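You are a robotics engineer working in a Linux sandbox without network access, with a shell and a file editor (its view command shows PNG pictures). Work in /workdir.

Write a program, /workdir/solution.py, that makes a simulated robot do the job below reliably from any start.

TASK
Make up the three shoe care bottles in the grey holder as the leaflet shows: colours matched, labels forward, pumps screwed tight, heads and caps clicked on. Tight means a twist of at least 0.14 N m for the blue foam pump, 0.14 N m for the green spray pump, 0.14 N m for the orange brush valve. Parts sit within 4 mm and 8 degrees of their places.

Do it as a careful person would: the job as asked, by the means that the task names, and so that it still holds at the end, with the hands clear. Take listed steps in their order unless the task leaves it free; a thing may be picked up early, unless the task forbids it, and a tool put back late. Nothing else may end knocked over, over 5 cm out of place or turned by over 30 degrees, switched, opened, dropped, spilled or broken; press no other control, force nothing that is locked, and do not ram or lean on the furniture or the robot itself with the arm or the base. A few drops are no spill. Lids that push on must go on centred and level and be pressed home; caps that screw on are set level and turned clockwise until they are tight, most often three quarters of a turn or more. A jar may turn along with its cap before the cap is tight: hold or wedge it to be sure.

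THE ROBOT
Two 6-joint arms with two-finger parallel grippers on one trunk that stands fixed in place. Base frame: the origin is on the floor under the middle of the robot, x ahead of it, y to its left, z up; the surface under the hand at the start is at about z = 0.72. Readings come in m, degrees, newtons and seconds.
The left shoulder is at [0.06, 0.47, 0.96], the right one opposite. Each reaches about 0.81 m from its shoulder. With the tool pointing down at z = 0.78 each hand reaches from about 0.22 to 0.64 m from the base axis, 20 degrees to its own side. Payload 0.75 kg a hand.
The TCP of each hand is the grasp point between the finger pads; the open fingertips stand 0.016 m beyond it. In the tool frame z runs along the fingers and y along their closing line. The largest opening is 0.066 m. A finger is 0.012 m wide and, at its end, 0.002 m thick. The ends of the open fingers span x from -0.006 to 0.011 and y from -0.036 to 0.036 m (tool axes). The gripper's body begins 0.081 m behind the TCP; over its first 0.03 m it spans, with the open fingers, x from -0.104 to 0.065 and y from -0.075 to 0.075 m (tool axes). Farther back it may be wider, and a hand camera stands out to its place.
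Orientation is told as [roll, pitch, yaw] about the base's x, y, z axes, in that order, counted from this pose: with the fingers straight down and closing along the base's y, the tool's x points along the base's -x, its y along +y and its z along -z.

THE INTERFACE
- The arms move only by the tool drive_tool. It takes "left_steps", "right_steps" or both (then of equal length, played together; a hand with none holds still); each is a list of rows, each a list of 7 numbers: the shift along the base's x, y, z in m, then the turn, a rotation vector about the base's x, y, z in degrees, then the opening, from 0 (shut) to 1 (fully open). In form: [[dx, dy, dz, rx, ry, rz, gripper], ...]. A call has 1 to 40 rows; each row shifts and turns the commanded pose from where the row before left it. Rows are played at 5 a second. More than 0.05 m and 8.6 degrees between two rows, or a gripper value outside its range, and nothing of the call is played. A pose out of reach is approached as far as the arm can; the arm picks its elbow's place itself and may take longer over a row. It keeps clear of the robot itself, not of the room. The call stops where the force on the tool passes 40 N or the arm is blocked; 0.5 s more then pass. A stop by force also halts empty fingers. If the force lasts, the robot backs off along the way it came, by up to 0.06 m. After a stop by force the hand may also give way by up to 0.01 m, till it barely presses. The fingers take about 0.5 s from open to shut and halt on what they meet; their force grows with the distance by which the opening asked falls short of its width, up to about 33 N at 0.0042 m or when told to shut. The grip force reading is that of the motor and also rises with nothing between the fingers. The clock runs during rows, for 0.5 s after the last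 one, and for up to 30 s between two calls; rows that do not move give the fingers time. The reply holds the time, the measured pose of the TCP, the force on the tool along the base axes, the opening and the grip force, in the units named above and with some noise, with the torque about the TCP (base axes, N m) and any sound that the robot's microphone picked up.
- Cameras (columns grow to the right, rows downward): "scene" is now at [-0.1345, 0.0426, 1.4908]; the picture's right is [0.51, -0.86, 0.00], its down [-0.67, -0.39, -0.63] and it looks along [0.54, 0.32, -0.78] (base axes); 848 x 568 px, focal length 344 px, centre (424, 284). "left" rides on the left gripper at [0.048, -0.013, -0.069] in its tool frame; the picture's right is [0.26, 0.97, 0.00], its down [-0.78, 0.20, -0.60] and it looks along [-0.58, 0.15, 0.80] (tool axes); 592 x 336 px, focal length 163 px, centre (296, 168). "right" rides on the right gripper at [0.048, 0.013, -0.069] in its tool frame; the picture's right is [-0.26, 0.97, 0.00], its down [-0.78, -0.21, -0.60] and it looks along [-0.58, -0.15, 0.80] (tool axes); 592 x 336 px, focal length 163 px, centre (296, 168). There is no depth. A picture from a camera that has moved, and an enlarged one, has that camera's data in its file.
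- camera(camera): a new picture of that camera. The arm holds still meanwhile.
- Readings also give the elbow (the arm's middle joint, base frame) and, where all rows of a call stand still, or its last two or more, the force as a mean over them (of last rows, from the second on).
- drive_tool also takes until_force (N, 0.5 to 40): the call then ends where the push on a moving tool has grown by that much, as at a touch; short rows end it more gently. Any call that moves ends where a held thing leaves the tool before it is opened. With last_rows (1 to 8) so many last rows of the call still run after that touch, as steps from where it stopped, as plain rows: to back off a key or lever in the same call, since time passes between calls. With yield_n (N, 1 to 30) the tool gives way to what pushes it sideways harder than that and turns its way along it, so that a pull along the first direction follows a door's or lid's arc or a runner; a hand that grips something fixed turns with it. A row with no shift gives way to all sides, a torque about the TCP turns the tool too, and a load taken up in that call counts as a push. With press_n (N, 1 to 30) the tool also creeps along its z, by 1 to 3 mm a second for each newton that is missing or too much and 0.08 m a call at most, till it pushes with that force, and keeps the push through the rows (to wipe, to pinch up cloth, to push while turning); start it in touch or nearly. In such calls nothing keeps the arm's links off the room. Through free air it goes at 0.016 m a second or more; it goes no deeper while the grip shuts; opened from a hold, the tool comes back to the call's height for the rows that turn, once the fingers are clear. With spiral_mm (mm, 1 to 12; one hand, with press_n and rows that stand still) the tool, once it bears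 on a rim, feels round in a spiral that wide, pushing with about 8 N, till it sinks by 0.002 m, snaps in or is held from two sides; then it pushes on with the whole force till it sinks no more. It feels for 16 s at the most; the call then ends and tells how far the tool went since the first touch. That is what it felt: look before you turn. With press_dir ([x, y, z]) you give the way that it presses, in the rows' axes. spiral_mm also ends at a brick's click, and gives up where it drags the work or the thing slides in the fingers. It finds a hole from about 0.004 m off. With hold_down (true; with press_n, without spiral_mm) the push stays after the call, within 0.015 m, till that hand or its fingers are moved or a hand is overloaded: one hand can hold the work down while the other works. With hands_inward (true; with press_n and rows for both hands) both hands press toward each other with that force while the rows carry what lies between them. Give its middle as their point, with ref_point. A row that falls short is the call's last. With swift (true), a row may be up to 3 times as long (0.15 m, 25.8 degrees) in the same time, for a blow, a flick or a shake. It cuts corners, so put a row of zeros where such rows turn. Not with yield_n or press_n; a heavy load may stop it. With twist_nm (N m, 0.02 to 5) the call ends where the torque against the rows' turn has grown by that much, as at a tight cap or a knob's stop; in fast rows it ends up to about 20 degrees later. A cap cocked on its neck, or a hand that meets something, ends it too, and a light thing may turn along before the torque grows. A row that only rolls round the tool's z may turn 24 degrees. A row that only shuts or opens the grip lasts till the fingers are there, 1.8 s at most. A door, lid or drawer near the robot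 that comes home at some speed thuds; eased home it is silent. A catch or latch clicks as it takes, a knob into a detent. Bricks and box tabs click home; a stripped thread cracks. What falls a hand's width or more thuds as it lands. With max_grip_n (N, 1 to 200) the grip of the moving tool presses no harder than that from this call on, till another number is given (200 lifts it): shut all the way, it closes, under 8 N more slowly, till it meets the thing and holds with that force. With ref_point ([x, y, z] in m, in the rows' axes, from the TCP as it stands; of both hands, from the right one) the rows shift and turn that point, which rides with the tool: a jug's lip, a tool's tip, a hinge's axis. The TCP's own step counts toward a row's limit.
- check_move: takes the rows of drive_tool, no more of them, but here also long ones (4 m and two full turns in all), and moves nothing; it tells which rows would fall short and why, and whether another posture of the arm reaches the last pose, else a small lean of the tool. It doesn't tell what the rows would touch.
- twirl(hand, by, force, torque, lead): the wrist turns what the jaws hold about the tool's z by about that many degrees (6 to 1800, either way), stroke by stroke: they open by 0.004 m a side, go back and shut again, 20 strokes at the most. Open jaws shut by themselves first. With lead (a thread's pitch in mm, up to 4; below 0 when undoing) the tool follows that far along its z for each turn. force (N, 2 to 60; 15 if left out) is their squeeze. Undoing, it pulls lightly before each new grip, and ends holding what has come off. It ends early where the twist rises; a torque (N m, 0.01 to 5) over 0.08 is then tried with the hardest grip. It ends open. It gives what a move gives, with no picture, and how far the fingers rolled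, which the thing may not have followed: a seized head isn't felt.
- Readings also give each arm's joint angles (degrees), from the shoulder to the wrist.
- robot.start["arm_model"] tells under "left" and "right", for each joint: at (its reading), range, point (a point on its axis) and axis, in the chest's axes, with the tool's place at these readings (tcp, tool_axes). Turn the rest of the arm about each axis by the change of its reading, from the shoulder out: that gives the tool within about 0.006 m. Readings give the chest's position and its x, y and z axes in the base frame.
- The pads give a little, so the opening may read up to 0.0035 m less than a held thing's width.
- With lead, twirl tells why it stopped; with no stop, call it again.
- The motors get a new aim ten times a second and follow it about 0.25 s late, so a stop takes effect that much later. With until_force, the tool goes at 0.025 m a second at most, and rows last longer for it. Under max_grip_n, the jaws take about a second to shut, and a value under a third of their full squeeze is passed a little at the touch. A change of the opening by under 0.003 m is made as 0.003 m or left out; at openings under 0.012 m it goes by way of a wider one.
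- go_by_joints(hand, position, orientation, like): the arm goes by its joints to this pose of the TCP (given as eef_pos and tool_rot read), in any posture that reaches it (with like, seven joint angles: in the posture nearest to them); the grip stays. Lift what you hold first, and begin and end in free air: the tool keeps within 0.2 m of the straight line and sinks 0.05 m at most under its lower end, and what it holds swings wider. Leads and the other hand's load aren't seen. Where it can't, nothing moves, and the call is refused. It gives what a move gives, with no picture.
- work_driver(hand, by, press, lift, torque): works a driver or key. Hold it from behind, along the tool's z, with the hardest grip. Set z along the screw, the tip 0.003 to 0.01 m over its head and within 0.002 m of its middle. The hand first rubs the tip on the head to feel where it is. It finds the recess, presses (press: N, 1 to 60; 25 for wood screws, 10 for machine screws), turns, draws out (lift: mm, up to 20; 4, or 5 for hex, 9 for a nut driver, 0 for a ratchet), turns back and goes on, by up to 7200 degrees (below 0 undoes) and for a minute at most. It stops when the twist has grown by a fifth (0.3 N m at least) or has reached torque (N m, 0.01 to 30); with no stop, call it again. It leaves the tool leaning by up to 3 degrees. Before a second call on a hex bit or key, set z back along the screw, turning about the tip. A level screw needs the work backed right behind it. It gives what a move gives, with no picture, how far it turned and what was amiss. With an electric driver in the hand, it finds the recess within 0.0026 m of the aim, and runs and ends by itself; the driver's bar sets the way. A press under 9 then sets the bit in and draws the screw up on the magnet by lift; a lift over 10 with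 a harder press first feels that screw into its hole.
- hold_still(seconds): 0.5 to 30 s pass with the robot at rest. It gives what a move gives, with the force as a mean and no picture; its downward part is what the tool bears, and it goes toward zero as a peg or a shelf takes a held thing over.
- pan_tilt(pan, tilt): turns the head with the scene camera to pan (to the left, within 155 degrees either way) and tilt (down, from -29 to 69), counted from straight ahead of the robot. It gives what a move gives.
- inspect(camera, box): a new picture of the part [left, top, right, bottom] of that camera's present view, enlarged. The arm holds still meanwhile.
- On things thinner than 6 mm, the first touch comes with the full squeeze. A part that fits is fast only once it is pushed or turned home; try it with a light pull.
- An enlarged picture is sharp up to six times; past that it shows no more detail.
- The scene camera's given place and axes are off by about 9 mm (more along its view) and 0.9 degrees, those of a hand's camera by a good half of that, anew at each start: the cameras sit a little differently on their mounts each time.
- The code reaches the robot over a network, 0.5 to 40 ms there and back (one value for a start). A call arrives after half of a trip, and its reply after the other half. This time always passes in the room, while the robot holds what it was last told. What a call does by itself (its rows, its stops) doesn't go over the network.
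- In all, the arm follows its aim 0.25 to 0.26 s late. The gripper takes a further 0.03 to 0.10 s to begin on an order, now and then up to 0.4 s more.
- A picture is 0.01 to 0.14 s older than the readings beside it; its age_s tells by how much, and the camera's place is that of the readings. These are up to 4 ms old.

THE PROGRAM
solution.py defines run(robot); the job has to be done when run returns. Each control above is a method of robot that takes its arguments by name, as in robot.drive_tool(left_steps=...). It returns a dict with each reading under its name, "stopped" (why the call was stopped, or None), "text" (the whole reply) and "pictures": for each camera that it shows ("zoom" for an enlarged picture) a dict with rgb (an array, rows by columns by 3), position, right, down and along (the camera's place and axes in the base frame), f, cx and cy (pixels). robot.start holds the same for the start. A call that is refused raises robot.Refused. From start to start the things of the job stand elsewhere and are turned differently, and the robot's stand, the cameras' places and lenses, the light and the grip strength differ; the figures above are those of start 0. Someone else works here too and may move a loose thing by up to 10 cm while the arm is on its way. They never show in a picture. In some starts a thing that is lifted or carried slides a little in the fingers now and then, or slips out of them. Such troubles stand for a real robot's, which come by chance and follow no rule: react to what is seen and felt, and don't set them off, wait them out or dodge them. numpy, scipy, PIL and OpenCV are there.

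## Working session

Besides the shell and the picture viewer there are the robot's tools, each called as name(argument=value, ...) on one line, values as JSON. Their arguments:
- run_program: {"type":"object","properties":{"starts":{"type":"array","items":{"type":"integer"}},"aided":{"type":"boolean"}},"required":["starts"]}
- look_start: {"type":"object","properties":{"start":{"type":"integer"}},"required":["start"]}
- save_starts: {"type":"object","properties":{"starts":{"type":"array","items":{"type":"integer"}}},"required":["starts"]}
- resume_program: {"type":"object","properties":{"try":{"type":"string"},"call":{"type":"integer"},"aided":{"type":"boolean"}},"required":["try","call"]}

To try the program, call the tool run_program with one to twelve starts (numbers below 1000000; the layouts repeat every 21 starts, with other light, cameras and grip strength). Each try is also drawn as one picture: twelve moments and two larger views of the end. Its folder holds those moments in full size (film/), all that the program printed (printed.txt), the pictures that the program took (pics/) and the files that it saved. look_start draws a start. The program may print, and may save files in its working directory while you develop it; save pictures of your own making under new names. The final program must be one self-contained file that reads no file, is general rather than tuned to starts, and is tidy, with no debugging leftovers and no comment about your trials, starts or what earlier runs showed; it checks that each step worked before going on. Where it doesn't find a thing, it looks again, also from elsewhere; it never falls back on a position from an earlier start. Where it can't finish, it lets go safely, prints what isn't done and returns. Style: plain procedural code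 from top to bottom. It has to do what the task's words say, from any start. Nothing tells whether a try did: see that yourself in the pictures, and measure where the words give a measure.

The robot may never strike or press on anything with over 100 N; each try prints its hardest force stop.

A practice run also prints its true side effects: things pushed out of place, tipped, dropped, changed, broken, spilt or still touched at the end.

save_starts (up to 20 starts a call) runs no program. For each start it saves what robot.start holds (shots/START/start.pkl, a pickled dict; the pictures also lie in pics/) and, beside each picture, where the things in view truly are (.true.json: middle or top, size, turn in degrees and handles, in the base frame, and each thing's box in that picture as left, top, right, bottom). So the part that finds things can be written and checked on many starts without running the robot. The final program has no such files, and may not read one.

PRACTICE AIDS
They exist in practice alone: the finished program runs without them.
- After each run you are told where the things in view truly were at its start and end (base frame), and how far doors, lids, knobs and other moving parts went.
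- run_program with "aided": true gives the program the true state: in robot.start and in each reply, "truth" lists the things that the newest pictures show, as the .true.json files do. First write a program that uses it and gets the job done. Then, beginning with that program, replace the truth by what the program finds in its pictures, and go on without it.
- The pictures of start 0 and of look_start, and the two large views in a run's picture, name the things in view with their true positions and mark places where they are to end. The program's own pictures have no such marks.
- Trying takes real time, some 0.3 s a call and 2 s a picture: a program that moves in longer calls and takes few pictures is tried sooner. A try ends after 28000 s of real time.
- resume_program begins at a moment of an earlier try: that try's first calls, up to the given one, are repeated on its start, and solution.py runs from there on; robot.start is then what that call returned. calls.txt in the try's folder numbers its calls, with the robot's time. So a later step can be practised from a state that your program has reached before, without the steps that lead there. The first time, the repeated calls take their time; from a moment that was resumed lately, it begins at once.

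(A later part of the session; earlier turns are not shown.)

View /tmp/a.png

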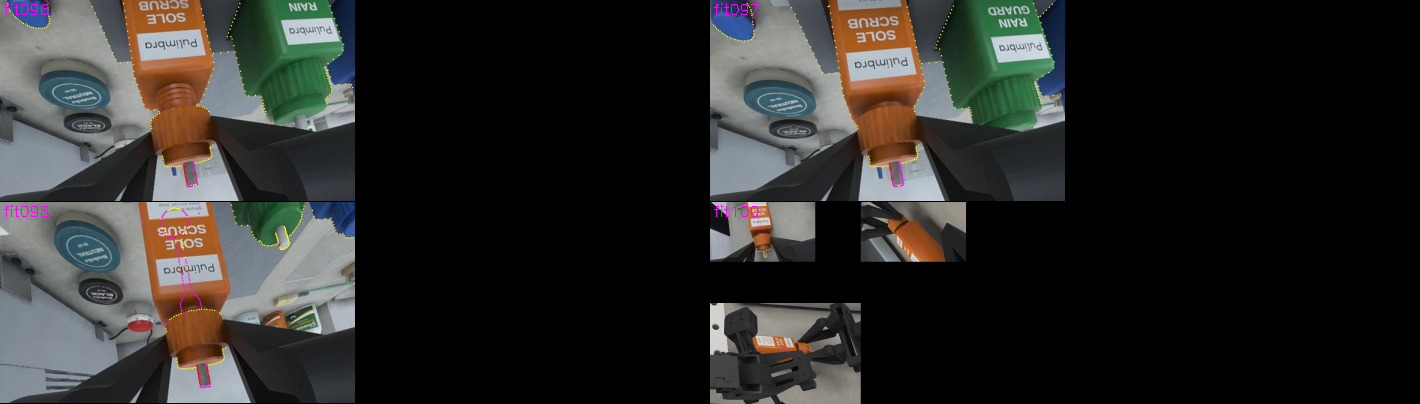

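```bash
cd /workdir; sed -n 830,1140p runs/032_start78/log.txt | grep -vE "^\s+(#|err|settled)" | cut -c1-200 | head -120
```

```text
FIT 105 r[0.2 -0 -0.2 -0 0 -0] s[-0 -0 -0 0 -0 0] R:206/206 oB:127/132 oP:31/103 V r68/144 s296/297
  refit orange pump -39 0.31 [0 0 0 0 0 0] -24 0.42 [2.3 -1.9 -3.7 3.8 0.4 2.9] -31 0.43 [8 -5.4 -12.9 6.9 1.3 6.3]
room 6.7 6.7 opening 62.5
at grip [-0.3 0.6 0 -0.1 0.3 -0.5]
FIT 106 r[0.2 0.3 0.2 -0 0 0] s[-0.1 -0 -0 -0 -0 -0] R:250/251 oB:105/136 oP:1/125 V r52/99 s304/413
  refit orange pump -123 0.01 [0 0 0 0 0 0] -47 0.02 [7.8 -0.6 4.4 -8.7 -3 -8.6] -62 0.09 [2.5 -6.6 9.8 -31 -2.3 -22.1]
in hand [-1.2 -0.7 0.1 0.2 -0.1 -0.4] 0.7720588235294118 136.0
watch 1386 [1.44 -133 35 0.26] [0.85 -120 26 0.35] own -6
FIT 107 l[0.3 0.7 1.5 0.2 -0.1 -0] r[-0.1 0.1 -0.4 -0 -0 0]  Ho:80/84 R:43/43 bB:32/32 gB:29/29 oB:37/37 bP:60/67 gP:49/51 oP:0/17 bH:13/15 gH:17/18 V l360/393
FIT 108 r[-0.1 0.2 0.7 -0 0 -0]  Ho:20/20 R:25/45 gB:12/12 oB:58/92 gP:8/8 bH:47/52 V r170/229 oB[-0.1 0.1 0.4 0.2 0.8 0.3]
CHECKPOINT 542 hover orange bottle
FIT 109 l[-0.1 -0.3 -0 0 0 -0.1] r[0.2 -0 0.1 -0 0 -0]  Ho:76/84 R:4/4 gB:33/33 oB:116/152 gP:2/2 bH:67/70 V r168/214 l130/131
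line up 1.15 35.9 0.78 True
FIT 110 l[-0 -0.2 -0 0 0 -0] r[0.1 0.2 -0.1 -0 0 -0]  Ho:69/82 R:6/7 gB:32/33 oB:116/151 gP:3/4 bH:68/70 V r163/214 l131/133
line up 0.83 37.7 0.48 True
FIT 111 l[-0 -0.1 -0 0 0 -0] r[0.1 0.1 0 -0 -0 0]  Ho:68/82 R:8/8 gB:33/33 oB:116/150 gP:5/6 bH:68/70 V r162/213 l136/136
line up 0.64 37.5 0.57 True
FIT 112 l[-0.1 -0.1 -0.1 0 0 -0] r[-0.7 -0.3 -0.4 -0 -0.1 0]  Ho:111/116 R:11/11 gB:31/31 oB:86/126 bH:57/62 V r173/216 l123/130
  refit orange bottle 46 0.68 [0 0 0 0 0 0] 40 0.68 [-0 0 0 0 0 -0.1] 30 0.68 [-0 -0 0 -0.1 0.1 0.2] -28 0.45 [-0.1 -0.1 -9.3 0.1 0 -1] -75 0.34 [-0.9 -0.9 -34.3 -1.3 1.1 1.9] -85 0.32 [-0.2 -0.4 -34.
lowered 26 0.97 25.9 0.26 True
FIT 113 l[-0 -0 -0.1 0 -0 -0] r[-0.4 0 -0.4 -0 -0.1 -0]  Ho:146/194 R:6/6 gB:22/24 oB:57/197 bH:39/48 V r143/233 l127/236
  refit orange bottle -83 0.29 [0 0 0 0 0 0] -87 0.29 [0 0.2 0.1 0 0 0.9] -70 0.34 [-1.2 -0.2 -11.5 -0.3 1.1 0.1] -78 0.32 [-0.4 -1 -20.5 -0.9 0.5 -0.1] -89 0.26 [1.1 -1.8 -34.1 -1.9 -0.3 0.6]
lowered -3 1.06 0.4 0.4 False
FIT 114 r[0.2 -0.1 0.3 0.1 -0 -0]  Ho:22/22 R:26/49 gB:13/13 oB:58/91 gP:6/8 bH:56/59 V r181/242 oB[-0.4 0 -0.4 -0.1 1.1 0.2]
FIT 115 l[-0.1 -0 -0.1 0 0 -0] r[0.2 0.1 0 0 -0 -0]  Ho:82/86 R:12/13 gB:33/36 oB:119/153 gP:3/5 bH:65/70 V r174/221 l140/142 oB[0 -0 -0.3 -0.1 -1 -0.2]
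line up 0.99 35.3 1.42 True
FIT 116 l[-0 -0 -0.1 0 0 0] r[0.1 0.1 -0.1 -0 -0 -0]  Ho:82/85 R:12/12 gB:33/33 oB:117/152 gP:4/4 bH:66/70 V r173/214 l141/142
line up 0.24 36.9 1.13 True
FIT 117 l[-0.1 -0 -0.1 0 0 -0] r[-0.2 -0.1 -0.1 -0 -0 -0]  Ho:112/120 R:14/14 gB:30/30 oB:82/125 bH:57/62 V r171/217 l124/134
  refit orange bottle 39 0.66 [0 0 0 0 0 0] 33 0.66 [0 -0 0 0 -0 -0.1] 23 0.66 [-0 -0.1 -0 0 0 -0.4] 29 0.66 [-0.1 -0.1 0 -0.1 0.1 0] -79 0.33 [-1.2 -1.8 -34.1 -1.7 1.2 0.2] -83 0.32 [-0.2 -0.2 -34.1 
lowered 26 1.18 25.4 0.21 True
FIT 118 l[0.1 -0.2 -0 -0 -0 -0] r[-0.3 0.4 0 -0 -0 -0]  Ho:143/193 R:7/7 gB:24/24 oB:61/196 bH:43/48 gC:1/1 V r143/232 l136/237
  refit orange bottle -74 0.31 [0 0 0 0 0 0] -80 0.31 [0.2 0.4 0.1 0.2 -0.2 0.8] -91 0.28 [0.2 0.1 -11.3 0 -0.2 0.7] -80 0.27 [-9.5 -1.5 -34.3 -1.3 7.4 0.7] -84 0.27 [0.2 -2.1 -34.1 -1.9 0.2 0.7]
lowered -3 0.77 0.4 0.35 False
FIT 119 r[0 -0.2 0.2 -0 0 -0]  Ho:24/24 gB:13/13 oB:58/91 gP:4/6 bH:59/61 V r158/195 oB[-0.3 0.1 -0.3 -0 1.1 0.1]
FIT 120 l[-0 -0 -0.1 -0 -0 0] r[0.4 0.3 -0.2 -0 -0 -0]  Ho:77/82 R:13/14 gB:34/34 oB:118/152 gP:4/4 bH:68/70 V r173/214 l141/142 oB[-0 -0 -0.2 -0 -0.9 -0]
line up 1.23 37.3 1.27 True
FIT 121 l[-0 0 -0.1 -0 -0 0] r[0.2 -0.1 0.1 -0 -0 -0]  Ho:78/83 R:13/14 gB:33/33 oB:118/152 gP:1/2 bH:67/70 V r170/213 l140/141
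line up 0.46 36.3 0.78 True
FIT 122 l[-0 -0 -0.2 -0 0 0] r[-0.3 -0.2 -0.1 -0 -0.1 0]  Ho:110/116 R:17/17 gB:30/30 oB:83/125 bH:56/62 V r169/214 l127/136
  refit orange bottle 41 0.66 [0 0 0 0 0 0] 34 0.66 [0.1 0.1 0 0.1 -0 0.5] 26 0.67 [-0.1 -0.2 -0 -0.1 0.1 -0.5] 31 0.66 [-0.1 -0.2 -0 -0 0.1 -1.1] -79 0.33 [-1.2 -1.7 -34.2 -1.5 1.2 1] -75 0.34 [-0.9 
lowered 26 0.9 25.7 0.53 True
FIT 123 l[-0 -0 -0 -0 -0 -0] r[-0.4 0.2 -0.3 -0 -0 -0]  Ho:145/194 R:7/7 gB:24/24 oB:61/196 bH:48/48 gC:1/1 V r153/233 l133/237
  refit orange bottle -74 0.31 [0 0 0 0 0 0] -82 0.31 [0.2 0.2 0.1 0.1 -0.1 0.9] -106 0.24 [0.2 0.4 -9 0.2 -0.1 1.2] -69 0.34 [-0.8 -0.3 -20.6 -0.1 0.6 -1] -87 0.27 [0.8 -3.1 -34 -2.6 -0.4 1.6]
lowered -3 0.84 0.4 0.18 False
FIT 124 r[0.3 -0.3 -0 0.1 -0.1 -0]  Ho:21/22 R:24/49 gB:13/13 oB:59/93 gP:8/8 bH:50/52 V r175/237
FIT 125 l[-0.1 -0.1 0.1 -0 0 -0] r[0.1 0.2 -0 -0 -0 0]  Ho:73/78 R:16/16 gB:33/33 oB:119/152 gP:5/6 bH:67/70 V r167/209 l146/146
line up 1.04 37.8 0.7 True
FIT 126 l[-0.1 -0 0 -0 0 -0] r[0.1 -0.1 0.1 -0 -0 -0]  Ho:75/80 R:15/16 gB:34/34 oB:119/152 gP:5/5 bH:68/70 V r171/211 l145/146
line up 0.4 37.3 1.34 True
FIT 127 l[-0 0 -0.1 -0 0 0] r[-0.4 -0.1 -0.2 -0 -0 0]  Ho:102/112 R:17/18 gB:31/31 oB:85/127 bH:57/62 V r165/212 l127/138
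  refit orange bottle 43 0.67 [0 0 0 0 0 0] 41 0.69 [0 0.1 0 -0.2 0.1 0.9] 27 0.67 [-0.1 -0.1 -0 -0 0 -0.6] -20 0.46 [2.1 -0.9 -0.2 -2.4 -4.7 2] -70 0.36 [-0.7 -0.9 -34.1 -1 0.8 1.3] -73 0.35 [-0.4 -0
lowered 26 0.49 26.7 0.08 True
FIT 128 l[-0 0 0 -0 -0 -0] r[0 0.3 -0.1 -0 -0 -0.1]  Ho:143/195 R:7/7 gB:25/25 oB:58/196 bH:48/48 gC:1/1 V r150/233 l132/239
  refit orange bottle -80 0.30 [0 0 0 0 0 0] -88 0.29 [0.2 0.3 0 0.2 -0.2 0.5] -96 0.27 [0.3 0.3 -11.2 0.2 -0.2 0.5] -73 0.33 [-0.5 0.5 -20.7 0.6 0.4 -0.7] -86 0.26 [0.6 -0.8 -34 -1.1 -0 1.1]
lowered -3 0.52 0.3 0.15 False
FIT 129 r[0.2 -0.3 0 0.1 -0 -0]  Ho:23/23 R:24/50 gB:12/12 oB:57/91 gP:7/8 bH:53/55 V r176/239
FIT 130 l[-0 -0 -0 0 0 0] r[0.3 0.2 -0.1 -0 -0 0]  Ho:76/80 R:14/16 gB:33/33 oB:118/153 gP:4/4 bH:66/70 V r166/209 l145/147 oB[-0.1 -0 -0.1 0 -0.8 -0]
line up 0.67 38.0 1.05 True
FIT 131 l[0 -0 -0 0 0 0] r[-0.3 0.1 0.1 -0 -0 -0]  Ho:112/118 R:18/18 gB:30/30 oB:83/129 bH:58/62 V r168/212 l133/145
  refit orange bottle 37 0.64 [0 0 0 0 0 0] 32 0.65 [-0 -0 0 -0 0 -0.1] 21 0.64 [-0 -0 0 -0.1 0.1 0.4] 30 0.65 [-0.1 -0.1 -0 0.1 0 -1] -79 0.33 [-1.2 -1.6 -34.1 -1.7 1.3 1.2] -87 0.31 [-0.2 -0.5 -34 -
lowered 26 0.98 25.0 0.1 True
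FIT 132 l[-0.1 0 -0 -0 -0 -0] r[0 0.1 -0.1 -0 -0 -0.1]  Ho:138/193 R:7/7 gB:25/25 oB:57/196 bH:46/46 gC:1/1 V r147/231 l127/237
  refit orange bottle -82 0.29 [0 0 0 0 0 0] -89 0.29 [0.1 -0.1 0.1 -0.3 0 0.6] -102 0.26 [0.3 0.1 -9.1 0 -0.2 0.5] -79 0.31 [-0.3 0.8 -20.6 0.8 0.3 -0.8] -91 0.26 [2 -1 -33.8 -1.1 -1.1 0.3]
lowered -3 0.89 0.2 0.34 False
FIT 133 r[0.1 -0.2 0.1 0 -0 0]  Ho:22/22 R:23/49 gB:12/12 oB:57/91 gP:8/8 bH:49/53 V r171/235
FIT 134 l[0 -0.1 -0 0 -0 -0] r[0.1 0 -0.1 -0 0 0]  Ho:74/79 R:16/16 gB:33/33 oB:118/152 gP:4/4 bH:65/70 V r165/208 l145/146
line up 0.49 37.4 0.6 True
FIT 135 l[0 0 0 -0 0 0] r[-0.2 0.1 0.1 -0 -0 -0]  Ho:94/116 R:18/18 gB:31/31 oB:85/130 bH:57/62 V r153/212 l132/145
  refit orange bottle 40 0.65 [0 0 0 0 0 0] 32 0.65 [0 0.1 0.1 -0.1 0 1] 21 0.64 [-0.1 -0.1 -0 0 0 -0.5] 29 0.65 [0 0.1 0.1 -0 0 0.8] -77 0.33 [-1 -1.3 -34.1 -1.4 1.1 2.1] -74 0.34 [-0.7 -0.8 -34.1 -1
lowered 26 0.95 24.8 0.34 True
FIT 136 l[-0 0 0 -0 -0 -0] r[0 0.3 0.1 -0 -0 -0.1]  Ho:142/191 R:7/7 gB:24/24 oB:59/196 bH:47/47 gC:1/1 V r147/230 l133/236
  refit orange bottle -78 0.30 [0 0 0 0 0 0] -85 0.30 [-0 0 0 -0 0 0.3] -85 0.32 [-0.3 -0.2 -0.1 -0 0.2 -1.2] -97 0.27 [0.2 0.4 -11.3 0.5 -0.2 -0.7] -77 0.32 [-0.5 -0.8 -20.6 -0.7 0.6 -0.2] -79 0.28 [
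lowered -3 0.91 0.2 0.25 False
FIT 137 r[0.1 -0.4 -0.1 0 0 -0]  Ho:23/23 gB:12/12 oB:58/90 gP:7/7 bH:53/55 V r153/187
TROUBLE the orange bottle would not go home 
watch 453 [0.7 -97 42 0.37] [0.67 -102 46 0.52] own -37
FIT 138 l[0.4 0.3 0.2 -0.1 -0.1 -0.1] r[0.2 0.7 -0.7 0.1 0 0]  R:100/100 oB:41/61 oP:0/16 V l141/177
FIT 139 l[0 -0.3 -0.4 0.1 0.1 -0] r[0.4 -0.7 0.5 -0 -0.1 -0]  oB:93/229 oP:0/9 V r50/95 l43/143 oB[-0.1 0.1 -3.5 0.1 -0.2 -0.2]
  refit orange bottle -83 0.32 [0 0 0 0 0 0] -78 0.34 [1 -0.3 -1.5 0.1 -0.4 -0.1] -87 0.35 [0.7 -0.7 -2 0.3 -0.3 -1.7] -68 0.38 [0.7 -0.8 -2.5 0.2 -0.3 -1.8] -92 0.32 [0.9 -1 -21.6 -0.4 -0.6 -1.5] -65
FIT 140 l[0 -0.3 -0.4 0.1 0.1 -0] r[0.5 -0.4 0.5 -0 -0.1 -0]  oB:107/227 oP:0/23 V r52/110 l55/140 oB[-0 0.1 -3.4 0.1 -0.2 -0.2]
  refit orange bottle -117 0.25 [0 0 0 0 0 0] -39 0.43 [1.2 -0.8 -2.6 0.2 -0.3 -0.9] -61 0.40 [1.4 -0.2 -1.6 0.1 -0.4 0.9] -45 0.42 [1.2 -0.7 -2.3 0.2 -0.4 -0.6] -106 0.29 [1.3 -1.4 -23.8 -0.5 -0.5 -1
put down [3.1 -0 2.7] 0.9
FIT 141 l[0.2 -0.2 -0.2 0.1 0.1 -0.1] r[0.5 -0.5 -0 0 -0 -0]  oB:133/247 oP:0/131 V r71/209 l62/169
  refit orange bottle 19 0.54 [0 0 0 0 0 0] 13 0.54 [-0 0 -0 0 0 -0.1] 3 0.54 [0 -0 -0 0 -0 -0]
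  refit orange pump -131 0.00 [0 0 0 0 0 0] -116 0.00 [2.2 5.5 -3 -0.3 -4 -4.4] -148 0.04 [11.2 9.1 9.7 -21.8 3.9 -9]
FIT 142 s[0.1 -0.3 0 0 0 0] Ho:763/850 R:311/312 bB:46/47 gB:33/36 oB:116/220 bP:124/124 gP:66/66 oP:0/207 bH:240/260 gH:70/70 oH:47/47 bC:89/89 gC:155/155 oC:93/93 V s94/95 s588/634 s292/519 s203/205
  refit orange pump -207 0.00 [0 0 0 0 0 0] -228 0.00 [4.2 0.7 -0.1 10.9 -7.9 -1.7] -159 0.23 [18.6 -10.8 9.3 -10.2 -16 -22.1]
front label blue bottle 37.0 24.0
front label green bottle 33.0 24.0
  guess orange pump view 5 [541 -393 741] [0.33 -0.87 -0.37] own 0.51 all 69/157
  guess orange pump view 5 [507 -386 753] [-0.43 0.72 0.55] own 0.55 all 40/78
FIT 143 r[-0.4 -0.6 1.9 0.2 0.5 0.5]  Ho:52/58 R:247/247 bB:52/53 gB:54/54 oB:8/12 bP:138/160 gP:116/145 bH:47/48 oH:12/12 gC:63/63 oC:134/134 V r425/465 r498/521 bH[0.6 1.5 0 0 -0 0] oC[0.8 1.6 0 0 -
FIT 144 l[-0.5 -0.2 0 -0 -0 0.3]  Ho:158/168 R:136/136 bB:54/55 gB:43/45 oB:74/88 bP:43/57 gP:63/68 bH:25/39 gH:55/57 oH:25/25 bC:74/86 gC:87/87 oC:3/3 V l412/452 l428/462 bC[1 -0 -0 -0 0 -0]
FIT 145 r[0.2 -0.2 -0.3 -0.1 0 -0.1]  Ho:223/228 R:237/241 gB:40/40 oB:38/38 gP:7/8 bH:54/74 oH:16/16 bC:47/47 V r372/387 r290/305 bH[-0.1 -0.8 -0 0 -0 0] bC[-1.2 -0.5 0 0 0 0]
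FIT 146 l[0.3 -0.2 0.5 0.1 0 0]  Ho:57/69 bB:63/63 gB:12/12 bP:21/38 gH:20/22 bC:29/29 oC:115/115 V l194/215 l123/133
  guess orange pump view 0 [413 -525 738] [-0.94 -0.34 0.03] own 0.57 all 4/7
FIT 147 r[0.2 -0.5 -0.3 0.1 -0 -0]  Ho:85/85 R:109/109 gB:22/23 oB:83/208 gP:4/4 bH:9/9 gH:6/6 bC:37/44 gC:32/32 V r357/408 r30/112
  refit orange bottle -51 0.38 [0 0 0 0 0 0] -68 0.35 [1.6 -0.8 0 -0 -0 -0.8] -78 0.35 [1 -0.5 0 -0.1 0 -0.8]
FIT 148 r[-0 -0.1 0.4 -0 -0.1 0]  Ho:108/111 R:108/108 bB:15/16 gB:36/37 oB:2/13 bP:14/19 gP:51/61 bH:15/19 gH:90/92 oH:11/12 bC:82/91 gC:15/15 oC:7/7 V r436/483 r118/118
FIT 149 r[-0.2 -0.2 -0.1 0 -0 0.1]  Ho:105/107 R:101/102 bB:4/4 gB:27/27 oB:3/3 bP:19/20 gP:32/35 bH:2/6 gH:90/90 oH:9/12 bC:78/93 gC:46/46 V r383/412 r133/133
  guess orange pump view 0 [192 -573 738] [-0.75 -0.66 0] own 1.00 all 4/4
  guess orange pump view 0 [192 -573 737] [-0.75 -0.67 0.01] own 1.00 all 4/4
  guess orange pump view 0 [192 -573 738] [0.75 0.66 -0] own 1.00 all 4/4
  guess orange pump view 0 [192 -573 737] [0.74 0.67 -0.02] own 1.00 all 5/5
  guess orange pump view 0 [195 -570 738] [-0.63 -0.66 -0.4] own 1.00 all 4/4
  guess orange pump view 0 [161 -515 760] [0.76 -0.4 0.51] own 0.53 all 27/50
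FIT 150 l[-0.1 0.3 -0.4 0 0 -0.1]  Ho:95/100 bB:38/38 gB:32/32 bP:5/10 gP:38/45 bH:22/25 gH:103/103 oH:8/8 bC:84/87 gC:38/38 oC:30/30 V l391/414 l102/102
FIT 151 l[0.3 -0 -0.3 0 0 0]  Ho:92/109 R:101/101 bB:21/21 gB:22/22 bP:49/53 gP:35/41 bH:20/27 gH:39/44 oH:15/15 bC:11/14 gC:47/47 V l421/460 l31/34
FIT 152 l[0.1 -0.4 -0.3 -0.1 -0.1 0]  Ho:142/147 R:105/105 oB:62/91 bH:18/24 bC:28/41 gC:43/43 V l398/451 bC[-0.4 1.1 0 0 0 0]
  guess orange pump view 0 [484 -420 761] [-0.71 0.32 0.63] own 0.51 all 17/37
  guess orange pump view 0 [460 -380 793] [-0 0 1] own 0.69 all 23/36
  guess orange pump view 0 [458 -379 794] [0.01 0.06 1] own 0.74 all 28/38
CHECKPOINT 712 stock
PLAN orange bottle right cost 1.4 final  w 42.0 lean 40 40 t 1437.0
```

```bash
cd /workdir; grep -nE "TROUBLE|CRASH|SEATED|END|PLAN|PINCH|STOP|stopped" runs/032_start70/log.txt | cut -c1-220 | head -80; cat runs/032_start70/printed.txt | head -30
```

```text
60:PINCH blue pump 5.4 None
61:PLAN blue pump left cost 4.0 relay pinch w 26.0 lean 13 2 t 76.9
114:PLAN blue bottle left cost 0.1 final  w 42.0 lean 0 0 t 155.8
169:SEATED blue bottle True 0.99 0.19 0.5 0.25
177:PLAN green bottle left cost 0.2 final  w 42.0 lean 10 10 t 224.4
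364:SEATED green bottle True 0.99 0.75 0.8 0.35
373:PLAN orange bottle left cost 0.8 final  w 42.0 lean 30 30 t 375.4
430:SEATED orange bottle True 0.98 0.29 0.5 0.55
440:PLAN blue pump left cost 1.3 final  w 35.2 lean 10 80 t 441.8
497:SEATED blue pump True 0.88 0.12 5.4 0.11
567:  #360  627.4 l 47 [477.8 164.1 837.9] w34.0 g 25.9 F [-0.6 2.6 0] T [-0.09 -0.15 -0.07] {'twist_nm': 0.2} stopped in row 3 (left hand): the torque grew by the amount asked; the commanded pose is now the measured one
592:PLAN green pump right cost 1.1 final  w 35.2 lean 40 50 t 647.0
692:SEATED green pump True 0.85 0.41 5.2 0.3
752:  #479  850.1 l 46 [477.7 86.2 837.8] w33.8 g 25.4 F [0.6 -0.4 1.1] T [0.02 -0.04 -0.03] {'twist_nm': 0.2} stopped in row 5 (left hand): the torque grew by the amount asked; the commanded pose is now the measured one
781:PLAN orange pump left cost 8.6 relay  w 12.8 lean 48 20 t 874.4
833:PLAN orange pump left cost 1.0 final  w 35.2 lean 30 60 t 949.7
890:SEATED orange pump True 0.89 0.16 5.4 0.25
972:  #621 1133.3 l 28 [478.1 13 837.9] w33.8 g 25.3 F [1.1 -1.8 0.5] T [0.15 0.12 -0.01] {'twist_nm': 0.2} stopped in row 24 (left hand): the torque grew by the amount asked; the commanded pose is now the measured one
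1005:PLAN blue head left cost 1.5 final  w 20.6 lean 30 30 t 1161.2
1064:SEATED blue head True 0.89 0.18 0.5 0.46
1074:PLAN green head left cost 1.2 final  w 20.6 lean 10 10 t 1235.2
1163:SEATED green head True 0.96 0.22 0.2 0.3
1173:PINCH orange head 6.3 None
1174:PLAN orange head right cost 3.6 relay pinch w 20.6 lean 17 12 t 1319.5
1195:  #766 1358.3 r 11 [530 -177.3 751] w12.4 g 32.0 F [-0.4 0 4.1] T [-0.1 0.13 0.04]  stopped in row 2 (right hand): the force on the tool passed its limit at 40 N (the readings are from after the stop); the commanded
1196:TROUBLE the orange head slipped out of the fingers 
1210:ENDS orange head 1.0 [-0 -0 1]
1212:PINCH orange head 5.4 None
1213:PLAN orange head right cost 3.6 relay pinch w 20.6 lean 21 16 t 1375.1
1236:TROUBLE the orange head slipped out of the fingers 
1259:ENDS orange head -1.0 [0 0 1]
1261:PINCH orange head 2.1 2.3
1262:PLAN orange head right cost 6.9 relay pinch w 20.6 lean 50 40 t 1424.4
1267:TROUBLE the orange head is not where it was 
1287:ENDS orange head -1.0 [0 0 1]
1289:PINCH orange head 2.4 2.0
1290:PLAN orange head right cost 5.7 relay pinch w 20.6 lean 43 47 t 1459.3
1294:TROUBLE the orange head is not where it was 
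1313:ENDS orange head -1.0 [0 0 1]
1315:PINCH orange head 1.9 1.8
1316:PLAN orange head right cost 6.2 relay pinch w 20.6 lean 36 56 t 1488.7
1320:TROUBLE the orange head is not where it was 
1340:ENDS orange head -1.0 [0 0 1]
1342:PINCH orange head 1.8 1.9
1343:PLAN orange head right cost 5.5 relay pinch w 20.6 lean 57 33 t 1522.6
1394:PLAN orange head right cost 1.3 final  w 20.6 lean 20 70 t 1594.8
1462:SEATED orange head True 0.95 0.08 0.3 0.52
1473:PLAN blue cap left cost 0.2 final  w 34.4 lean 0 0 t 1675.5
1564:SEATED blue cap True 0.99 0.09 -0.4 0.16
1575:PLAN green cap right cost 0.7 final  w 34.4 lean 40 40 t 1766.4
1641:SEATED green cap True 0.98 0.13 0.0 0.24
1651:PLAN orange cap left cost 0.4 final  w 34.4 lean 20 20 t 1839.6
1717:SEATED orange cap True 1.0 0.13 0.0 0.24
1727:END [] 1910.3
Setback: the orange head slipped out of the fingers.
Looking for the orange head.
Setback: the orange head slipped out of the fingers.
Looking for the orange head.
Setback: the orange head is not where it was.
Looking for the orange head.
Setback: the orange head is not where it was.
Looking for the orange head.
Setback: the orange head is not where it was.
Looking for the orange head.
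All three bottles are made up.
```

```bash
cd /workdir; sed -n 1173,1345p runs/032_start70/log.txt | cut -c1-260
```

```text
PINCH orange head 6.3 None
PLAN orange head right cost 3.6 relay pinch w 20.6 lean 17 12 t 1319.5
  #754 1335.7 r 93 [221.5 -447.2 1050.5] w40.9 g 0.0 F [0.7 -0.6 0.6] T [0 0.01 -0.03]  
  #755 1344.2 r 93 [502.6 -166.5 974.8] w40.9 g 0.1 F [-3.3 -2.9 -1.3] T [0 0.02 0.02]  
  #756 1347.4 r 93 [534.6 -165.6 812.4] w40.9 g 0.1 F [-1.5 -1.2 -0.6] T [-0.03 0.04 -0.04]  
      err [0.2 0.12 -0.35 -0.18 0.51 0.14] way [-1 1 1 -1 -1 1] [-0.9 0.9 0.8]
FIT 134 r[0.3 -0.6 -0.1 0 0.2 -0.2] s[-0.1 -0 -0 0 -0 0] Ho:58/62 R:224/251 oB:18/18 oP:11/11 oH:38/38 gC:50/50 oC:78/79 V r161/164 s316/345
room 6.9 6.9 opening 41.1
  #759 1350.3 r  9 [529.4 -172.3 762.2] w40.9 g 0.0 F [-1.3 -0.1 0.9] T [0 -0.05 0]  
      err [0.19 0.52 -0.38 -0.38 0.29 0.49] way [-1 1 1 -1 -1 1] [-0.6 0.1 -2.8]
FIT 135 r[0 0.1 -0.5 -0.1 0.1 -0.1] s[-0.1 -0 -0 0 -0 0] Ho:49/53 R:193/225 oB:18/18 oP:11/11 oH:48/48 gC:50/50 oC:17/17 V r79/90 s307/332
room 6.9 6.9 opening 41.1
  #762 1352.0 r  4 [530.6 -172.4 763.5] w40.9 g 0.1 F [-0.2 -0.8 -0.5] T [0.01 0 0.01]  
      err [0.02 0.13 -0.13 -0.22 0.07 0.23] way [0 -1 0 -1 0 0] [0.4 -0.3 -0.4]
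    settled True 1 0.9
  #763 1354.7 r  7 [527.8 -173.6 745] w40.9 g 0.1 F [1.5 2.7 -1.3] T [0 -0.02 0.02] {'until_force': 22} 
      err [0.17 0.35 -0.14 -0.25 -0.26 0.01] way [-1 1 1 1 -1 -1] [-0 1.1 -2.5]
  #764 1356.0 r  4 [528 -175.1 746.6] w40.9 g 0.1 F [-0.3 -0.3 -0.7] T [0.01 -0.01 0.01]  
      err [0.01 0.02 0.18 -0.19 -0.21 0.08] way [0 -1 0 -1 1 0] [0.1 -0.5 -0.9]
    settled True 1 0.8
at grip [0.1 -0.4 -0.9 -0.5 -0.3 0.4]
  #765 1357.5 r  4 [528.4 -175.9 747.3] w18.2 g 31.9 F [-2 -3.4 2.1] T [0.24 -0.1 0.17] {'max_grip_n': 200} 
  #766 1358.3 r 11 [530 -177.3 751] w12.4 g 32.0 F [-0.4 0 4.1] T [-0.1 0.13 0.04]  stopped in row 2 (right hand): the force on the tool passed its limit at 40 N (the readings are from after the stop); the commanded pose is now the measured one
TROUBLE the orange head slipped out of the fingers 
  #767 1359.8 r  4 [530.4 -177.4 751] w24.4 g 0.1 F [-1.1 -0.8 0.1] T [0.01 0.02 0]  
  #768 1362.6 r 11 [522.7 -161.1 808.2] w24.4 g 0.0 F [0.4 -0.7 -0.7] T [0.04 0.01 0.02]  
      err [-0.04 -0.12 1.22 -0.05 -0.6 0.11] way [1 -1 -1 1 1 -1] [-2.4 -2.6 -4.8]
  #769 1372.0 r 53 [243.7 -483.1 1092] w24.4 g 0.2 F [1.3 0.2 1.1] T [0.01 0.01 0.02]  
  #770 1375.1 r 53 [295.6 -497 1024.6] w24.4 g 0.0 F [-0.4 -0.5 -0.3] T [0.02 -0.02 0.02]  
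      err [-0.27 -0.31 1.46 0.24 -0.71 -0.3] way [-1 1 1 1 -1 1] [-3.7 0.3 -6.4]
FIT 136 s[-0 -0 -0.1 0 -0 0] Ho:681/750 R:314/314 bB:46/46 gB:33/34 oB:39/50 bP:36/36 gP:20/20 oP:68/68 bH:55/65 gH:38/38 bC:140/140 gC:112/112 oC:70/70 V s93/95 s426/467 s220/220 s112/119 s595/636 s206/206
front label blue bottle 39.0 32.0
front label green bottle 29.0 28.0
front label orange bottle 40.0 30.0
  guess orange head view 5 [530 -186 726] [-0 -0 1] own 1.00 all 29/29
  guess orange head view 5 [530 -186 726] [0.01 -0.01 1] own 1.00 all 29/29
  guess orange head view 5 [525 -187 730] [0.18 0.97 0.14] own 0.57 all 29/56
ENDS orange head 1.0 [-0 -0 1]
CHECKPOINT 776 stock
PINCH orange head 5.4 None
PLAN orange head right cost 3.6 relay pinch w 20.6 lean 21 16 t 1375.1
  #777 1390.3 r 54 [488.4 -175.8 1018.1] w39.3 g 0.1 F [-3 -3 -2] T [-0.03 0 -0.01]  
  #778 1393.6 r 54 [525.6 -171.1 809.9] w39.3 g 0.1 F [-0.4 -0.1 0] T [0.03 -0.02 0]  
      err [0.06 0.07 -0.21 0.18 0.2 -0.38] way [-1 1 1 -1 -1 1] [-0.6 1 0.2]
FIT 137 r[-0.1 0 0 0 0.1 -0.1] s[-0.1 -0 -0 0 -0 0] Ho:47/53 R:222/252 oB:17/17 oP:2/2 oH:43/43 gC:50/50 oC:69/71 V r148/157 s302/331
room 7.4 7.4 opening 39.6
  #781 1396.3 r  9 [528.6 -177.1 766.5] w39.3 g 0.1 F [-0.3 -0.6 -1] T [-0.05 0.03 0]  
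      err [0.01 -0.04 -0.26 0.08 0.08 -0.37] way [-1 1 1 -1 -1 1] [0.7 1 1.4]
FIT 138 r[0.1 0.1 -0.1 -0 0 -0] s[-0.1 -0 -0 0 -0 0] Ho:38/45 R:203/226 oB:16/16 oP:2/2 oH:54/54 gC:50/50 oC:14/14 V r83/86 s294/321
room 7.4 7.4 opening 39.6
  #784 1398.1 r  4 [527 -178.2 764.4] w39.3 g 0.0 F [-1.3 -1.2 -0.1] T [0.01 -0.02 -0.01]  
      err [0 0.16 -0.16 0.12 0.27 0.07] way [0 1 0 0 1 0] [-0.7 -0.2 -0.8]
    settled True 1 1.0
  #785 1400.8 r  7 [527.1 -180.9 744.3] w39.3 g 0.0 F [-0.1 0 -0.3] T [0.04 0 0.05] {'until_force': 22} 
      err [0.03 0 0.18 0.18 0.02 -0.25] way [-1 1 1 -1 -1 1] [-1.4 -0.1 -1]
  #786 1402.2 r  4 [529.5 -179 746.9] w39.3 g 0.2 F [1.3 0.7 -0.5] T [0.01 0.01 -0.07]  
      err [-0.02 0.11 -0.65 0.32 0.31 -0.06] way [0 0 -1 -1 0 0] [1 1.7 1.6]
  #787 1403.6 r  4 [528.4 -180.6 746.2] w39.3 g 0.1 F [-0.6 -0.5 0.1] T [-0.04 -0.01 0.01]  
      err [0.01 -0.05 -0.03 0.03 0.09 0.09] way [0 0 1 -1 0 0] [-0.1 0.2 0.7]
    settled True 2 0.7
at grip [-0.1 0.2 0.9 -0.1 0.2 0.1]
  #788 1405.1 r  4 [528.5 -180.5 746.7] w18.4 g 32.4 F [-0.9 -1.9 1.6] T [0.17 -0.12 0.08] {'max_grip_n': 200} 
  #789 1407.8 r 11 [526.3 -174.2 810.6] w12.4 g 31.3 F [1.4 0.7 -0.7] T [0.01 0.02 0]  
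TROUBLE the orange head slipped out of the fingers 
  #790 1409.3 r  4 [525.5 -174.5 810.7] w24.4 g 0.0 F [0.2 0.2 -0.4] T [-0.01 -0.03 -0.01]  
  #791 1412.0 r 11 [519.8 -153.1 871.7] w24.4 g 0.1 F [-0.7 -0.8 -0.3] T [0.03 -0.03 -0.07]  
      err [-0.07 0.2 -0.39 0.01 0.49 -0.02] way [1 1 -1 1 1 -1] [0 -0.9 0.1]
  #792 1421.3 r 53 [244.6 -486.9 1096.1] w24.4 g 0.1 F [1.4 0.4 1.7] T [-0.04 0.02 0.08]  
  #793 1424.4 r 53 [298.2 -498.1 1030.5] w24.4 g 0.0 F [1.3 0.1 -0.2] T [0.03 -0.01 -0.03]  
      err [-0.26 0.05 0.06 -0.04 0.19 0.15] way [-1 1 1 1 -1 1] [-1 -1 -0.5]
FIT 139 s[0 -0 -0.1 0 -0 -0] Ho:682/750 R:310/314 bB:46/46 gB:34/34 oB:38/50 bP:36/36 gP:20/20 oP:68/68 bH:56/66 gH:38/38 bC:140/140 gC:112/112 oC:70/70 V s93/95 s426/467 s217/220 s113/120 s596/636 s205/206
front label blue bottle 39.0 31.0
front label green bottle 29.0 28.0
front label orange bottle 40.0 30.0
  guess orange head view 2 [527 -304 730] [0.02 1 0] own 0.82 all 36/72
  guess orange head view 2 [526 -303 731] [-0 0.99 0.12] own 0.87 all 42/73
  guess orange head view 2 [528 -306 730] [-0.52 0.85 0] own 0.74 all 28/65
  guess orange head view 2 [526 -301 730] [-0.36 0.91 0.19] own 0.80 all 35/69
  guess orange head view 2 [528 -301 730] [-0.71 -0.71 -0] own 0.86 all 27/63
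  guess orange head view 2 [528 -301 730] [-0.69 -0.72 0] own 0.93 all 27/63
  guess orange head view 5 [530 -304 730] [-0.9 0.44 -0] own 0.96 all 51/53
  guess orange head view 5 [524 -301 737] [-0.9 0.43 -0.04] own 1.00 all 54/54
  guess orange head view 5 [532 -305 726] [0 0 1] own 0.94 all 73/76
  guess orange head view 5 [527 -303 733] [0.01 0.02 1] own 0.96 all 74/76
  guess orange head view 5 [530 -304 730] [-0.93 0.38 -0] own 0.90 all 51/52
  guess orange head view 5 [523 -301 738] [-0.91 0.41 -0.04] own 1.00 all 53/53
ENDS orange head -1.0 [0 0 1]
CHECKPOINT 799 stock
PINCH orange head 2.1 2.3
PLAN orange head right cost 6.9 relay pinch w 20.6 lean 50 40 t 1424.4
  #800 1446.3 r 41 [468.3 -310.5 784.2] w41.4 g 0.0 F [-0.6 0.6 1.9] T [0 0 0.01]  
  #801 1447.0 r 41 [468.8 -309.1 784.8] w41.4 g 0.1 F [-0.7 -0.3 -0.2] T [-0.01 -0.05 -0.03]  
      err [0.11 -0.16 0.41 -0.31 0.18 -0.16] way [1 1 1 -1 1 1] [-1.9 -0.1 0.2]
FIT 140 r[0.1 -0.7 0.8 0 -0 -0]  R:12/14 oB:1/1 oH:15/44 gC:9/9 V r37/68 oH[-1.3 3.3 -0 0 -0 -0]
TROUBLE the orange head is not where it was 
  #803 1455.8 r 55 [238.3 -517.1 1070.4] w41.4 g 0.1 F [0 1 -1] T [-0.06 -0.04 0.04]  
  #804 1459.3 r 55 [301 -497 1029.3] w41.4 g 0.0 F [0.2 -0.1 0.2] T [-0.02 0.01 -0.03]  
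      err [0.18 0.37 0.03 -0.1 -0.41 0.19] way [-1 1 -1 1 -1 1] [1.8 0.1 -1.6]
FIT 141 s[-0 -0 -0 0 -0 0] Ho:681/750 R:311/314 bB:46/46 gB:33/34 oB:39/50 bP:36/36 gP:20/20 oP:68/68 bH:55/65 gH:38/38 bC:140/140 gC:112/112 oC:70/70 V s93/95 s424/467 s217/220 s112/119 s597/636 s206/206
front label blue bottle 39.0 32.0
front label green bottle 29.0 28.0
front label orange bottle 40.0 29.0
  guess orange head view 2 [527 -302 730] [-0.22 0.98 0] own 0.86 all 37/70
  guess orange head view 2 [527 -301 731] [-0.22 0.96 0.19] own 0.86 all 39/71
  guess orange head view 2 [530 -304 730] [-0.85 0.52 0] own 0.71 all 48/55
  guess orange head view 2 [527 -304 733] [-0.63 0.77 0.09] own 0.71 all 31/62
  guess orange head view 2 [528 -301 730] [-0.7 -0.71 0] own 0.86 all 27/63
  guess orange head view 2 [528 -301 730] [-0.68 -0.73 0.01] own 0.88 all 30/64
  guess orange head view 5 [530 -304 730] [-0.9 0.43 -0] own 0.96 all 51/53
  guess orange head view 5 [524 -301 737] [-0.9 0.43 -0.03] own 1.00 all 53/53
  guess orange head view 5 [532 -305 726] [0 0 1] own 0.94 all 73/76
  guess orange head view 5 [527 -303 732] [0 0.01 1] own 0.96 all 74/76
  guess orange head view 5 [530 -304 730] [-0.93 0.37 -0] own 0.92 all 51/52
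  guess orange head view 5 [522 -301 739] [-0.91 0.41 -0.02] own 1.00 all 53/53
ENDS orange head -1.0 [0 0 1]
CHECKPOINT 810 stock
PINCH orange head 2.4 2.0
PLAN orange head right cost 5.7 relay pinch w 20.6 lean 43 47 t 1459.3
  #811 1480.0 r 38 [496.5 -312.1 798] w41.4 g 0.0 F [-0.9 -0.8 0.3] T [0 0 0.01]  
      err [-0 -0.25 0.27 -0.03 0.06 -0.19] way [1 1 1 -1 1 1] [-1 -0.7 0.8]
FIT 142 r[-0.4 -0.6 -0.4 -0.1 0.1 -0]  oH:10/48 V r10/48 oH[1 2 0 0 0 0]
TROUBLE the orange head is not where it was 
  #813 1488.7 r 38 [298.3 -496.4 1029.1] w41.4 g 0.1 F [0.1 0.4 0.2] T [0.01 0.05 0.02]  
      err [0.17 -0.02 0.38 -0.03 -0.16 0.17] way [-1 1 -1 1 -1 -1] [-0.9 0.7 -1.9]
FIT 143 s[-0 -0 -0 0 -0 0] Ho:681/750 R:311/314 bB:46/46 gB:34/34 oB:40/50 bP:36/36 gP:20/20 oP:67/68 bH:56/66 gH:38/38 bC:140/140 gC:112/112 oC:70/70 V s93/95 s426/467 s219/220 s113/120 s596/636 s204/206
front label blue bottle 39.0 32.0
front label green bottle 29.0 28.0
front label orange bottle 40.0 29.0
  guess orange head view 2 [527 -304 730] [0.01 1 -0] own 0.83 all 36/72
  guess orange head view 2 [527 -303 731] [0.02 1 0.07] own 0.87 all 40/72
  guess orange head view 2 [528 -306 730] [-0.5 0.86 0] own 0.68 all 28/66
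  guess orange head view 2 [526 -301 730] [-0.34 0.92 0.2] own 0.80 all 38/70
  guess orange head view 2 [528 -301 730] [-0.7 -0.72 0] own 0.86 all 26/63
  guess orange head view 2 [528 -301 730] [-0.68 -0.73 0.01] own 0.88 all 28/64
  guess orange head view 5 [530 -304 730] [-0.9 0.43 -0] own 0.96 all 51/53
  guess orange head view 5 [524 -301 737] [-0.9 0.43 -0.04] own 1.00 all 53/53
  guess orange head view 5 [532 -305 726] [0 0 1] own 0.94 all 73/76
  guess orange head view 5 [527 -303 733] [0 0.02 1] own 0.96 all 73/75
  guess orange head view 5 [530 -304 730] [-0.92 0.38 -0] own 0.90 all 51/52
  guess orange head view 5 [523 -301 738] [-0.91 0.41 -0.03] own 1.00 all 53/53
ENDS orange head -1.0 [0 0 1]
CHECKPOINT 819 stock
PINCH orange head 1.9 1.8
PLAN orange head right cost 6.2 relay pinch w 20.6 lean 36 56 t 1488.7
  #820 1510.3 r 39 [472.7 -312 782.4] w35.4 g 0.1 F [-0.1 0.7 -0.9] T [0.02 -0.02 0.02]  
      err [-0.07 0.02 -0.16 0.89 0.23 -0.98] way [1 1 1 -1 -1 -1] [0.4 -1.1 0.1]
FIT 144 r[0.9 -0.9 0.2 -0.1 -0.1 -0.1]  oH:27/54 V r27/54 oH[-2.7 2.4 -0 -0 0 -0]
TROUBLE the orange head is not where it was 
  #822 1519.1 r 55 [240.7 -498.8 1071.2] w35.4 g 0.0 F [0.2 0.6 0] T [-0.01 0 0.03]  
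  #823 1522.6 r 55 [299.8 -498.4 1029.3] w35.4 g 0.1 F [-0.6 0.5 -0.8] T [-0.03 0 -0.03]  
      err [-0.29 0.32 0.07 -0.03 -0.19 -0.18] way [-1 1 -1 1 -1 1] [0.6 -1.3 -1.6]
FIT 145 s[-0 -0 -0 0 -0 0] Ho:680/749 R:309/314 bB:46/46 gB:34/34 oB:38/50 bP:36/36 gP:20/20 oP:68/68 bH:56/66 gH:38/38 bC:140/140 gC:112/112 oC:70/70 V s93/95 s425/467 s217/220 s113/120 s595/635 s204/206
front label blue bottle 39.0 32.0
front label green bottle 29.0 28.0
front label orange bottle 40.0 29.0
  guess orange head view 2 [527 -304 730] [0.03 1 -0] own 0.82 all 36/72
  guess orange head view 2 [526 -303 731] [-0.01 0.99 0.12] own 0.87 all 42/73
  guess orange head view 2 [528 -306 730] [-0.51 0.86 0] own 0.68 all 29/65
  guess orange head view 2 [526 -301 730] [-0.37 0.91 0.19] own 0.80 all 34/69
  guess orange head view 2 [528 -301 730] [-0.69 -0.72 0] own 0.87 all 27/63
  guess orange head view 2 [528 -302 730] [-0.67 -0.74 0.04] own 0.87 all 28/64
  guess orange head view 5 [530 -304 730] [-0.9 0.43 -0] own 0.96 all 51/53
  guess orange head view 5 [524 -301 737] [-0.91 0.42 -0.04] own 1.00 all 53/53
  guess orange head view 5 [532 -305 726] [0 0 1] own 0.94 all 73/76
  guess orange head view 5 [527 -303 732] [-0.01 0.03 1] own 0.94 all 72/75
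  guess orange head view 5 [530 -304 730] [-0.94 0.35 -0] own 0.90 all 50/52
  guess orange head view 5 [524 -301 737] [-0.92 0.39 -0.01] own 1.00 all 52/52
ENDS orange head -1.0 [0 0 1]
CHECKPOINT 829 stock
PINCH orange head 1.8 1.9
PLAN orange head right cost 5.5 relay pinch w 20.6 lean 57 33 t 1522.6
  #830 1541.8 r 30 [465.8 -292.3 778.4] w41.4 g 0.1 F [-0.3 -0.5 0.5] T [-0.03 0.03 0.01]  
      err [0.25 0.38 -0.04 0.48 0.19 -0.19] way [1 1 1 -1 -1 1] [-1.4 -0.3 -2.3]
```

```bash
cd /workdir; python3 mont.py /tmp/a.png 2 1.0 runs/032_start70/fit134.jpg runs/032_start70/fit135.jpg runs/032_start70/fit138.jpg runs/032_start70/fit140.jpg 2>&1 | tail -2; cat src/b_shapes.py
```

```text
# ---------------------------------------------------------------- shapes
# A shape is a few convex solids and flat marks. Its tone tells how each shows in a picture.
# Sizes are in mm; z runs up a part's axis, and labels face -x.

def ring(z, radius, count=40):
    angles = np.arange(count) * 2 * np.pi / count
    return np.c_[radius * np.cos(angles), radius * np.sin(angles), np.full(count, z)]


def solid(points, tone=None, coarse=None):
    points = np.asarray(points, float) * MM
    hull = ConvexHull(points if coarse is None else np.asarray(coarse, float) * MM)
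    middle = (points.max(0) + points.min(0)) / 2
    return Record(points=points, tone=tone, planes=np.unique(hull.equations.round(6), axis=0),
                  middle=middle, radius=np.linalg.norm(points - middle, axis=1).max())


def drum(z0, z1, radius, tone=None, bevel=0.4, radius0=None):
    """A cylinder or cone round the z axis, with its upper rim bevelled."""
    radius0 = radius0 or radius
    rings = [ring(z0, radius0), ring(z1 - bevel, radius), ring(z1, radius - bevel)]
    return solid(np.vstack(rings), tone, np.vstack([ring(z0, radius0, 16), ring(z1, radius, 16)]))


def block(low, high, tone=None):
    corners = np.array(list(itertools.product(*zip(low, high))), float)
    edges = [corners + (corners[::-1] - corners) * (np.arange(3) == axis) * part
             for axis in range(3) for part in (0, 0.2, 0.4)]
    return solid(np.vstack(edges), tone, corners)


def rounded_square(z, half, rounding, count=24):
    points = ring(z, rounding, count) @ about(2, np.pi / count)
    return points + np.sign(points) * (half - rounding, half - rounding, 0)


def mark(points, normal, tone):
    return Record(points=np.asarray(points, float) * MM, normal=np.array(normal, float), tone=tone)


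def panel(x, y0, y1, z0, z1, tone):
    return mark([(x, y0, z0), (x, y1, z0), (x, y1, z1), (x, y0, z1)], (-1, 0, 0), tone)


def square_mark(x, y, half_x, half_y, z, tone):
    return mark([(x + a * half_x, y + b * half_y, z) for a, b in ((1, 1), (1, -1), (-1, -1), (-1, 1))], UP, tone)


def shape_of(kind, colour=None):
    """The solids and marks of a thing. A pump's origin is in the mouth of its collar, the others' at their foot."""
    if kind == "bottle":
        rings = [rounded_square(z, half, 4.7) for z, half in ((0, 19.4), (1.5, 20.9), (85.6, 20.9), (87, 19.5))]
        coarse = [rounded_square(z, 21, 4, 8) for z in (0, 87)]
        return ([solid(np.vstack(rings), colour, np.vstack(coarse)), drum(87, 101.7, 11.7, colour, 1.0)],
                [mark(ring(101.7, 9.5), UP, "dark")])
    if kind == "pump":
        valve = np.vstack([ring(2, 6.4), ring(-14.3, 6.4), ring(-20.2, 3.0)])
        return [drum(0, 18.1, 17.6, colour, 0.8), drum(16, 26, 14, colour, 0.8), drum(24, 39.8, 3, "white"),
                solid(valve, "white", valve[::4]), drum(-64, -18, 2.2, "white")], []
    if kind == "head":
        bristles = [drum(12.5, 22, 9)] if colour == "orange" else []
        return [drum(0, 12.5 if bristles else 17.9, 10.3, colour, 1.5)] + bristles, [mark(ring(0, 3.4), -UP, "dark")]
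    if kind == "cap":
        return [drum(0, 40, 17.2, colour, 1.5)], [mark(ring(0, 14.8), -UP, "dark")]
    if kind == "holder":
        labels = [panel(-35.8, y - 31.3, y + 31.3, 10, 30.8, name) for name, y in zip(COLOURS, (75, 0, -75))]
        pockets = [square_mark(0, y, 21.65, 21.65, 37.5, "dark") for y in (75, 0, -75)]
        return [block((-35.8, -114.8, 0), (36, 114.8, 39), "dark"), block((-12, -135, 0), (12, 135, 7))], labels + pockets
    holes = [mark(ring(74, 7.3) + (x, 0, 0), UP, "dark") for x in (-68, 0, 68)]
    return ([block((-100, -22, 0), (100, 22, 74.8)), block((-100, -30, 0), (100, 30, 3))],
            holes + [square_mark(0, 0, 100, 22, 74.8, "light")])


def thing(kind, colour=None, pose=None, solids=None):
    solids, marks = shape_of(kind, colour) if solids is None else (solids, [])
    return Record(kind=kind, colour=colour, name=f"{colour} {kind}" if colour else kind,
                  solids=solids, marks=marks, pose=pose, fitted=False)


def corners(centre, half):
    return centre + np.array(list(itertools.product((-1, 1), repeat=3))) * half


def swollen(points, margin, tone=None):
    points = np.vstack([corners(point, margin) for point in np.asarray(points, float)])
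    return solid(points[ConvexHull(points).vertices], tone)


def finger_shape(width, margin=0.0):
    """Both fingers in the tool's axes: the tapered ends, which can be fitted, and the rest."""
    sections = [(16.5, -1.75, 8.2, 1.5), (-19.5, -14.7, 15, 18.1), (-33, -20.5, 21, 24.5), (-45, -26, 28, 27), (-70, -20, 20, 27)]
    solids = []
    for side in (-1, 1):
        points = [(x, side * (width / MM / 2 + y), z) for z, low, high, outer in sections
                  for x in (low, high) for y in (0.1 * (16 - z), outer)]
        solids += [swollen(points[:8], margin, None if margin else "dark"), swollen(points[4:], margin)]
    return solids


def hand_shape(side, width, margin=0.0):
    """The fingers, their rail, the motor, the two cameras and the wrist, in the tool's axes."""
    rail = np.vstack([corners((0, 0, -83), (20, 76, 13)), corners((0, 0, -93), (30, 35, 4))])
    motor = np.vstack([corners((-13, 0, -113), (26, 23, 18)), corners((-32, 0, -90), (7, 15, 8))])
    far_camera = [(x, y, z) for x, z in ((-103, -94), (-111, -117), (-74, -134), (-39, -130), (-39, -112)) for y in (-22, 22)]
    near_camera = np.vstack([corners((53.5, -14.5 * side, -79.5), half) for half in ((11, 9, 4), (5, 10, 11))]
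                            + [corners((22, -10 * side, -83), (2, 5, 4))])
    wrist = np.vstack([ring(z, radius, 8) for z, radius in ((-131, 25), (-178, 45), (-240, 45))])
    return finger_shape(width, margin) + [swollen(points, margin) for points in (rail, motor, far_camera, near_camera, wrist)]
```

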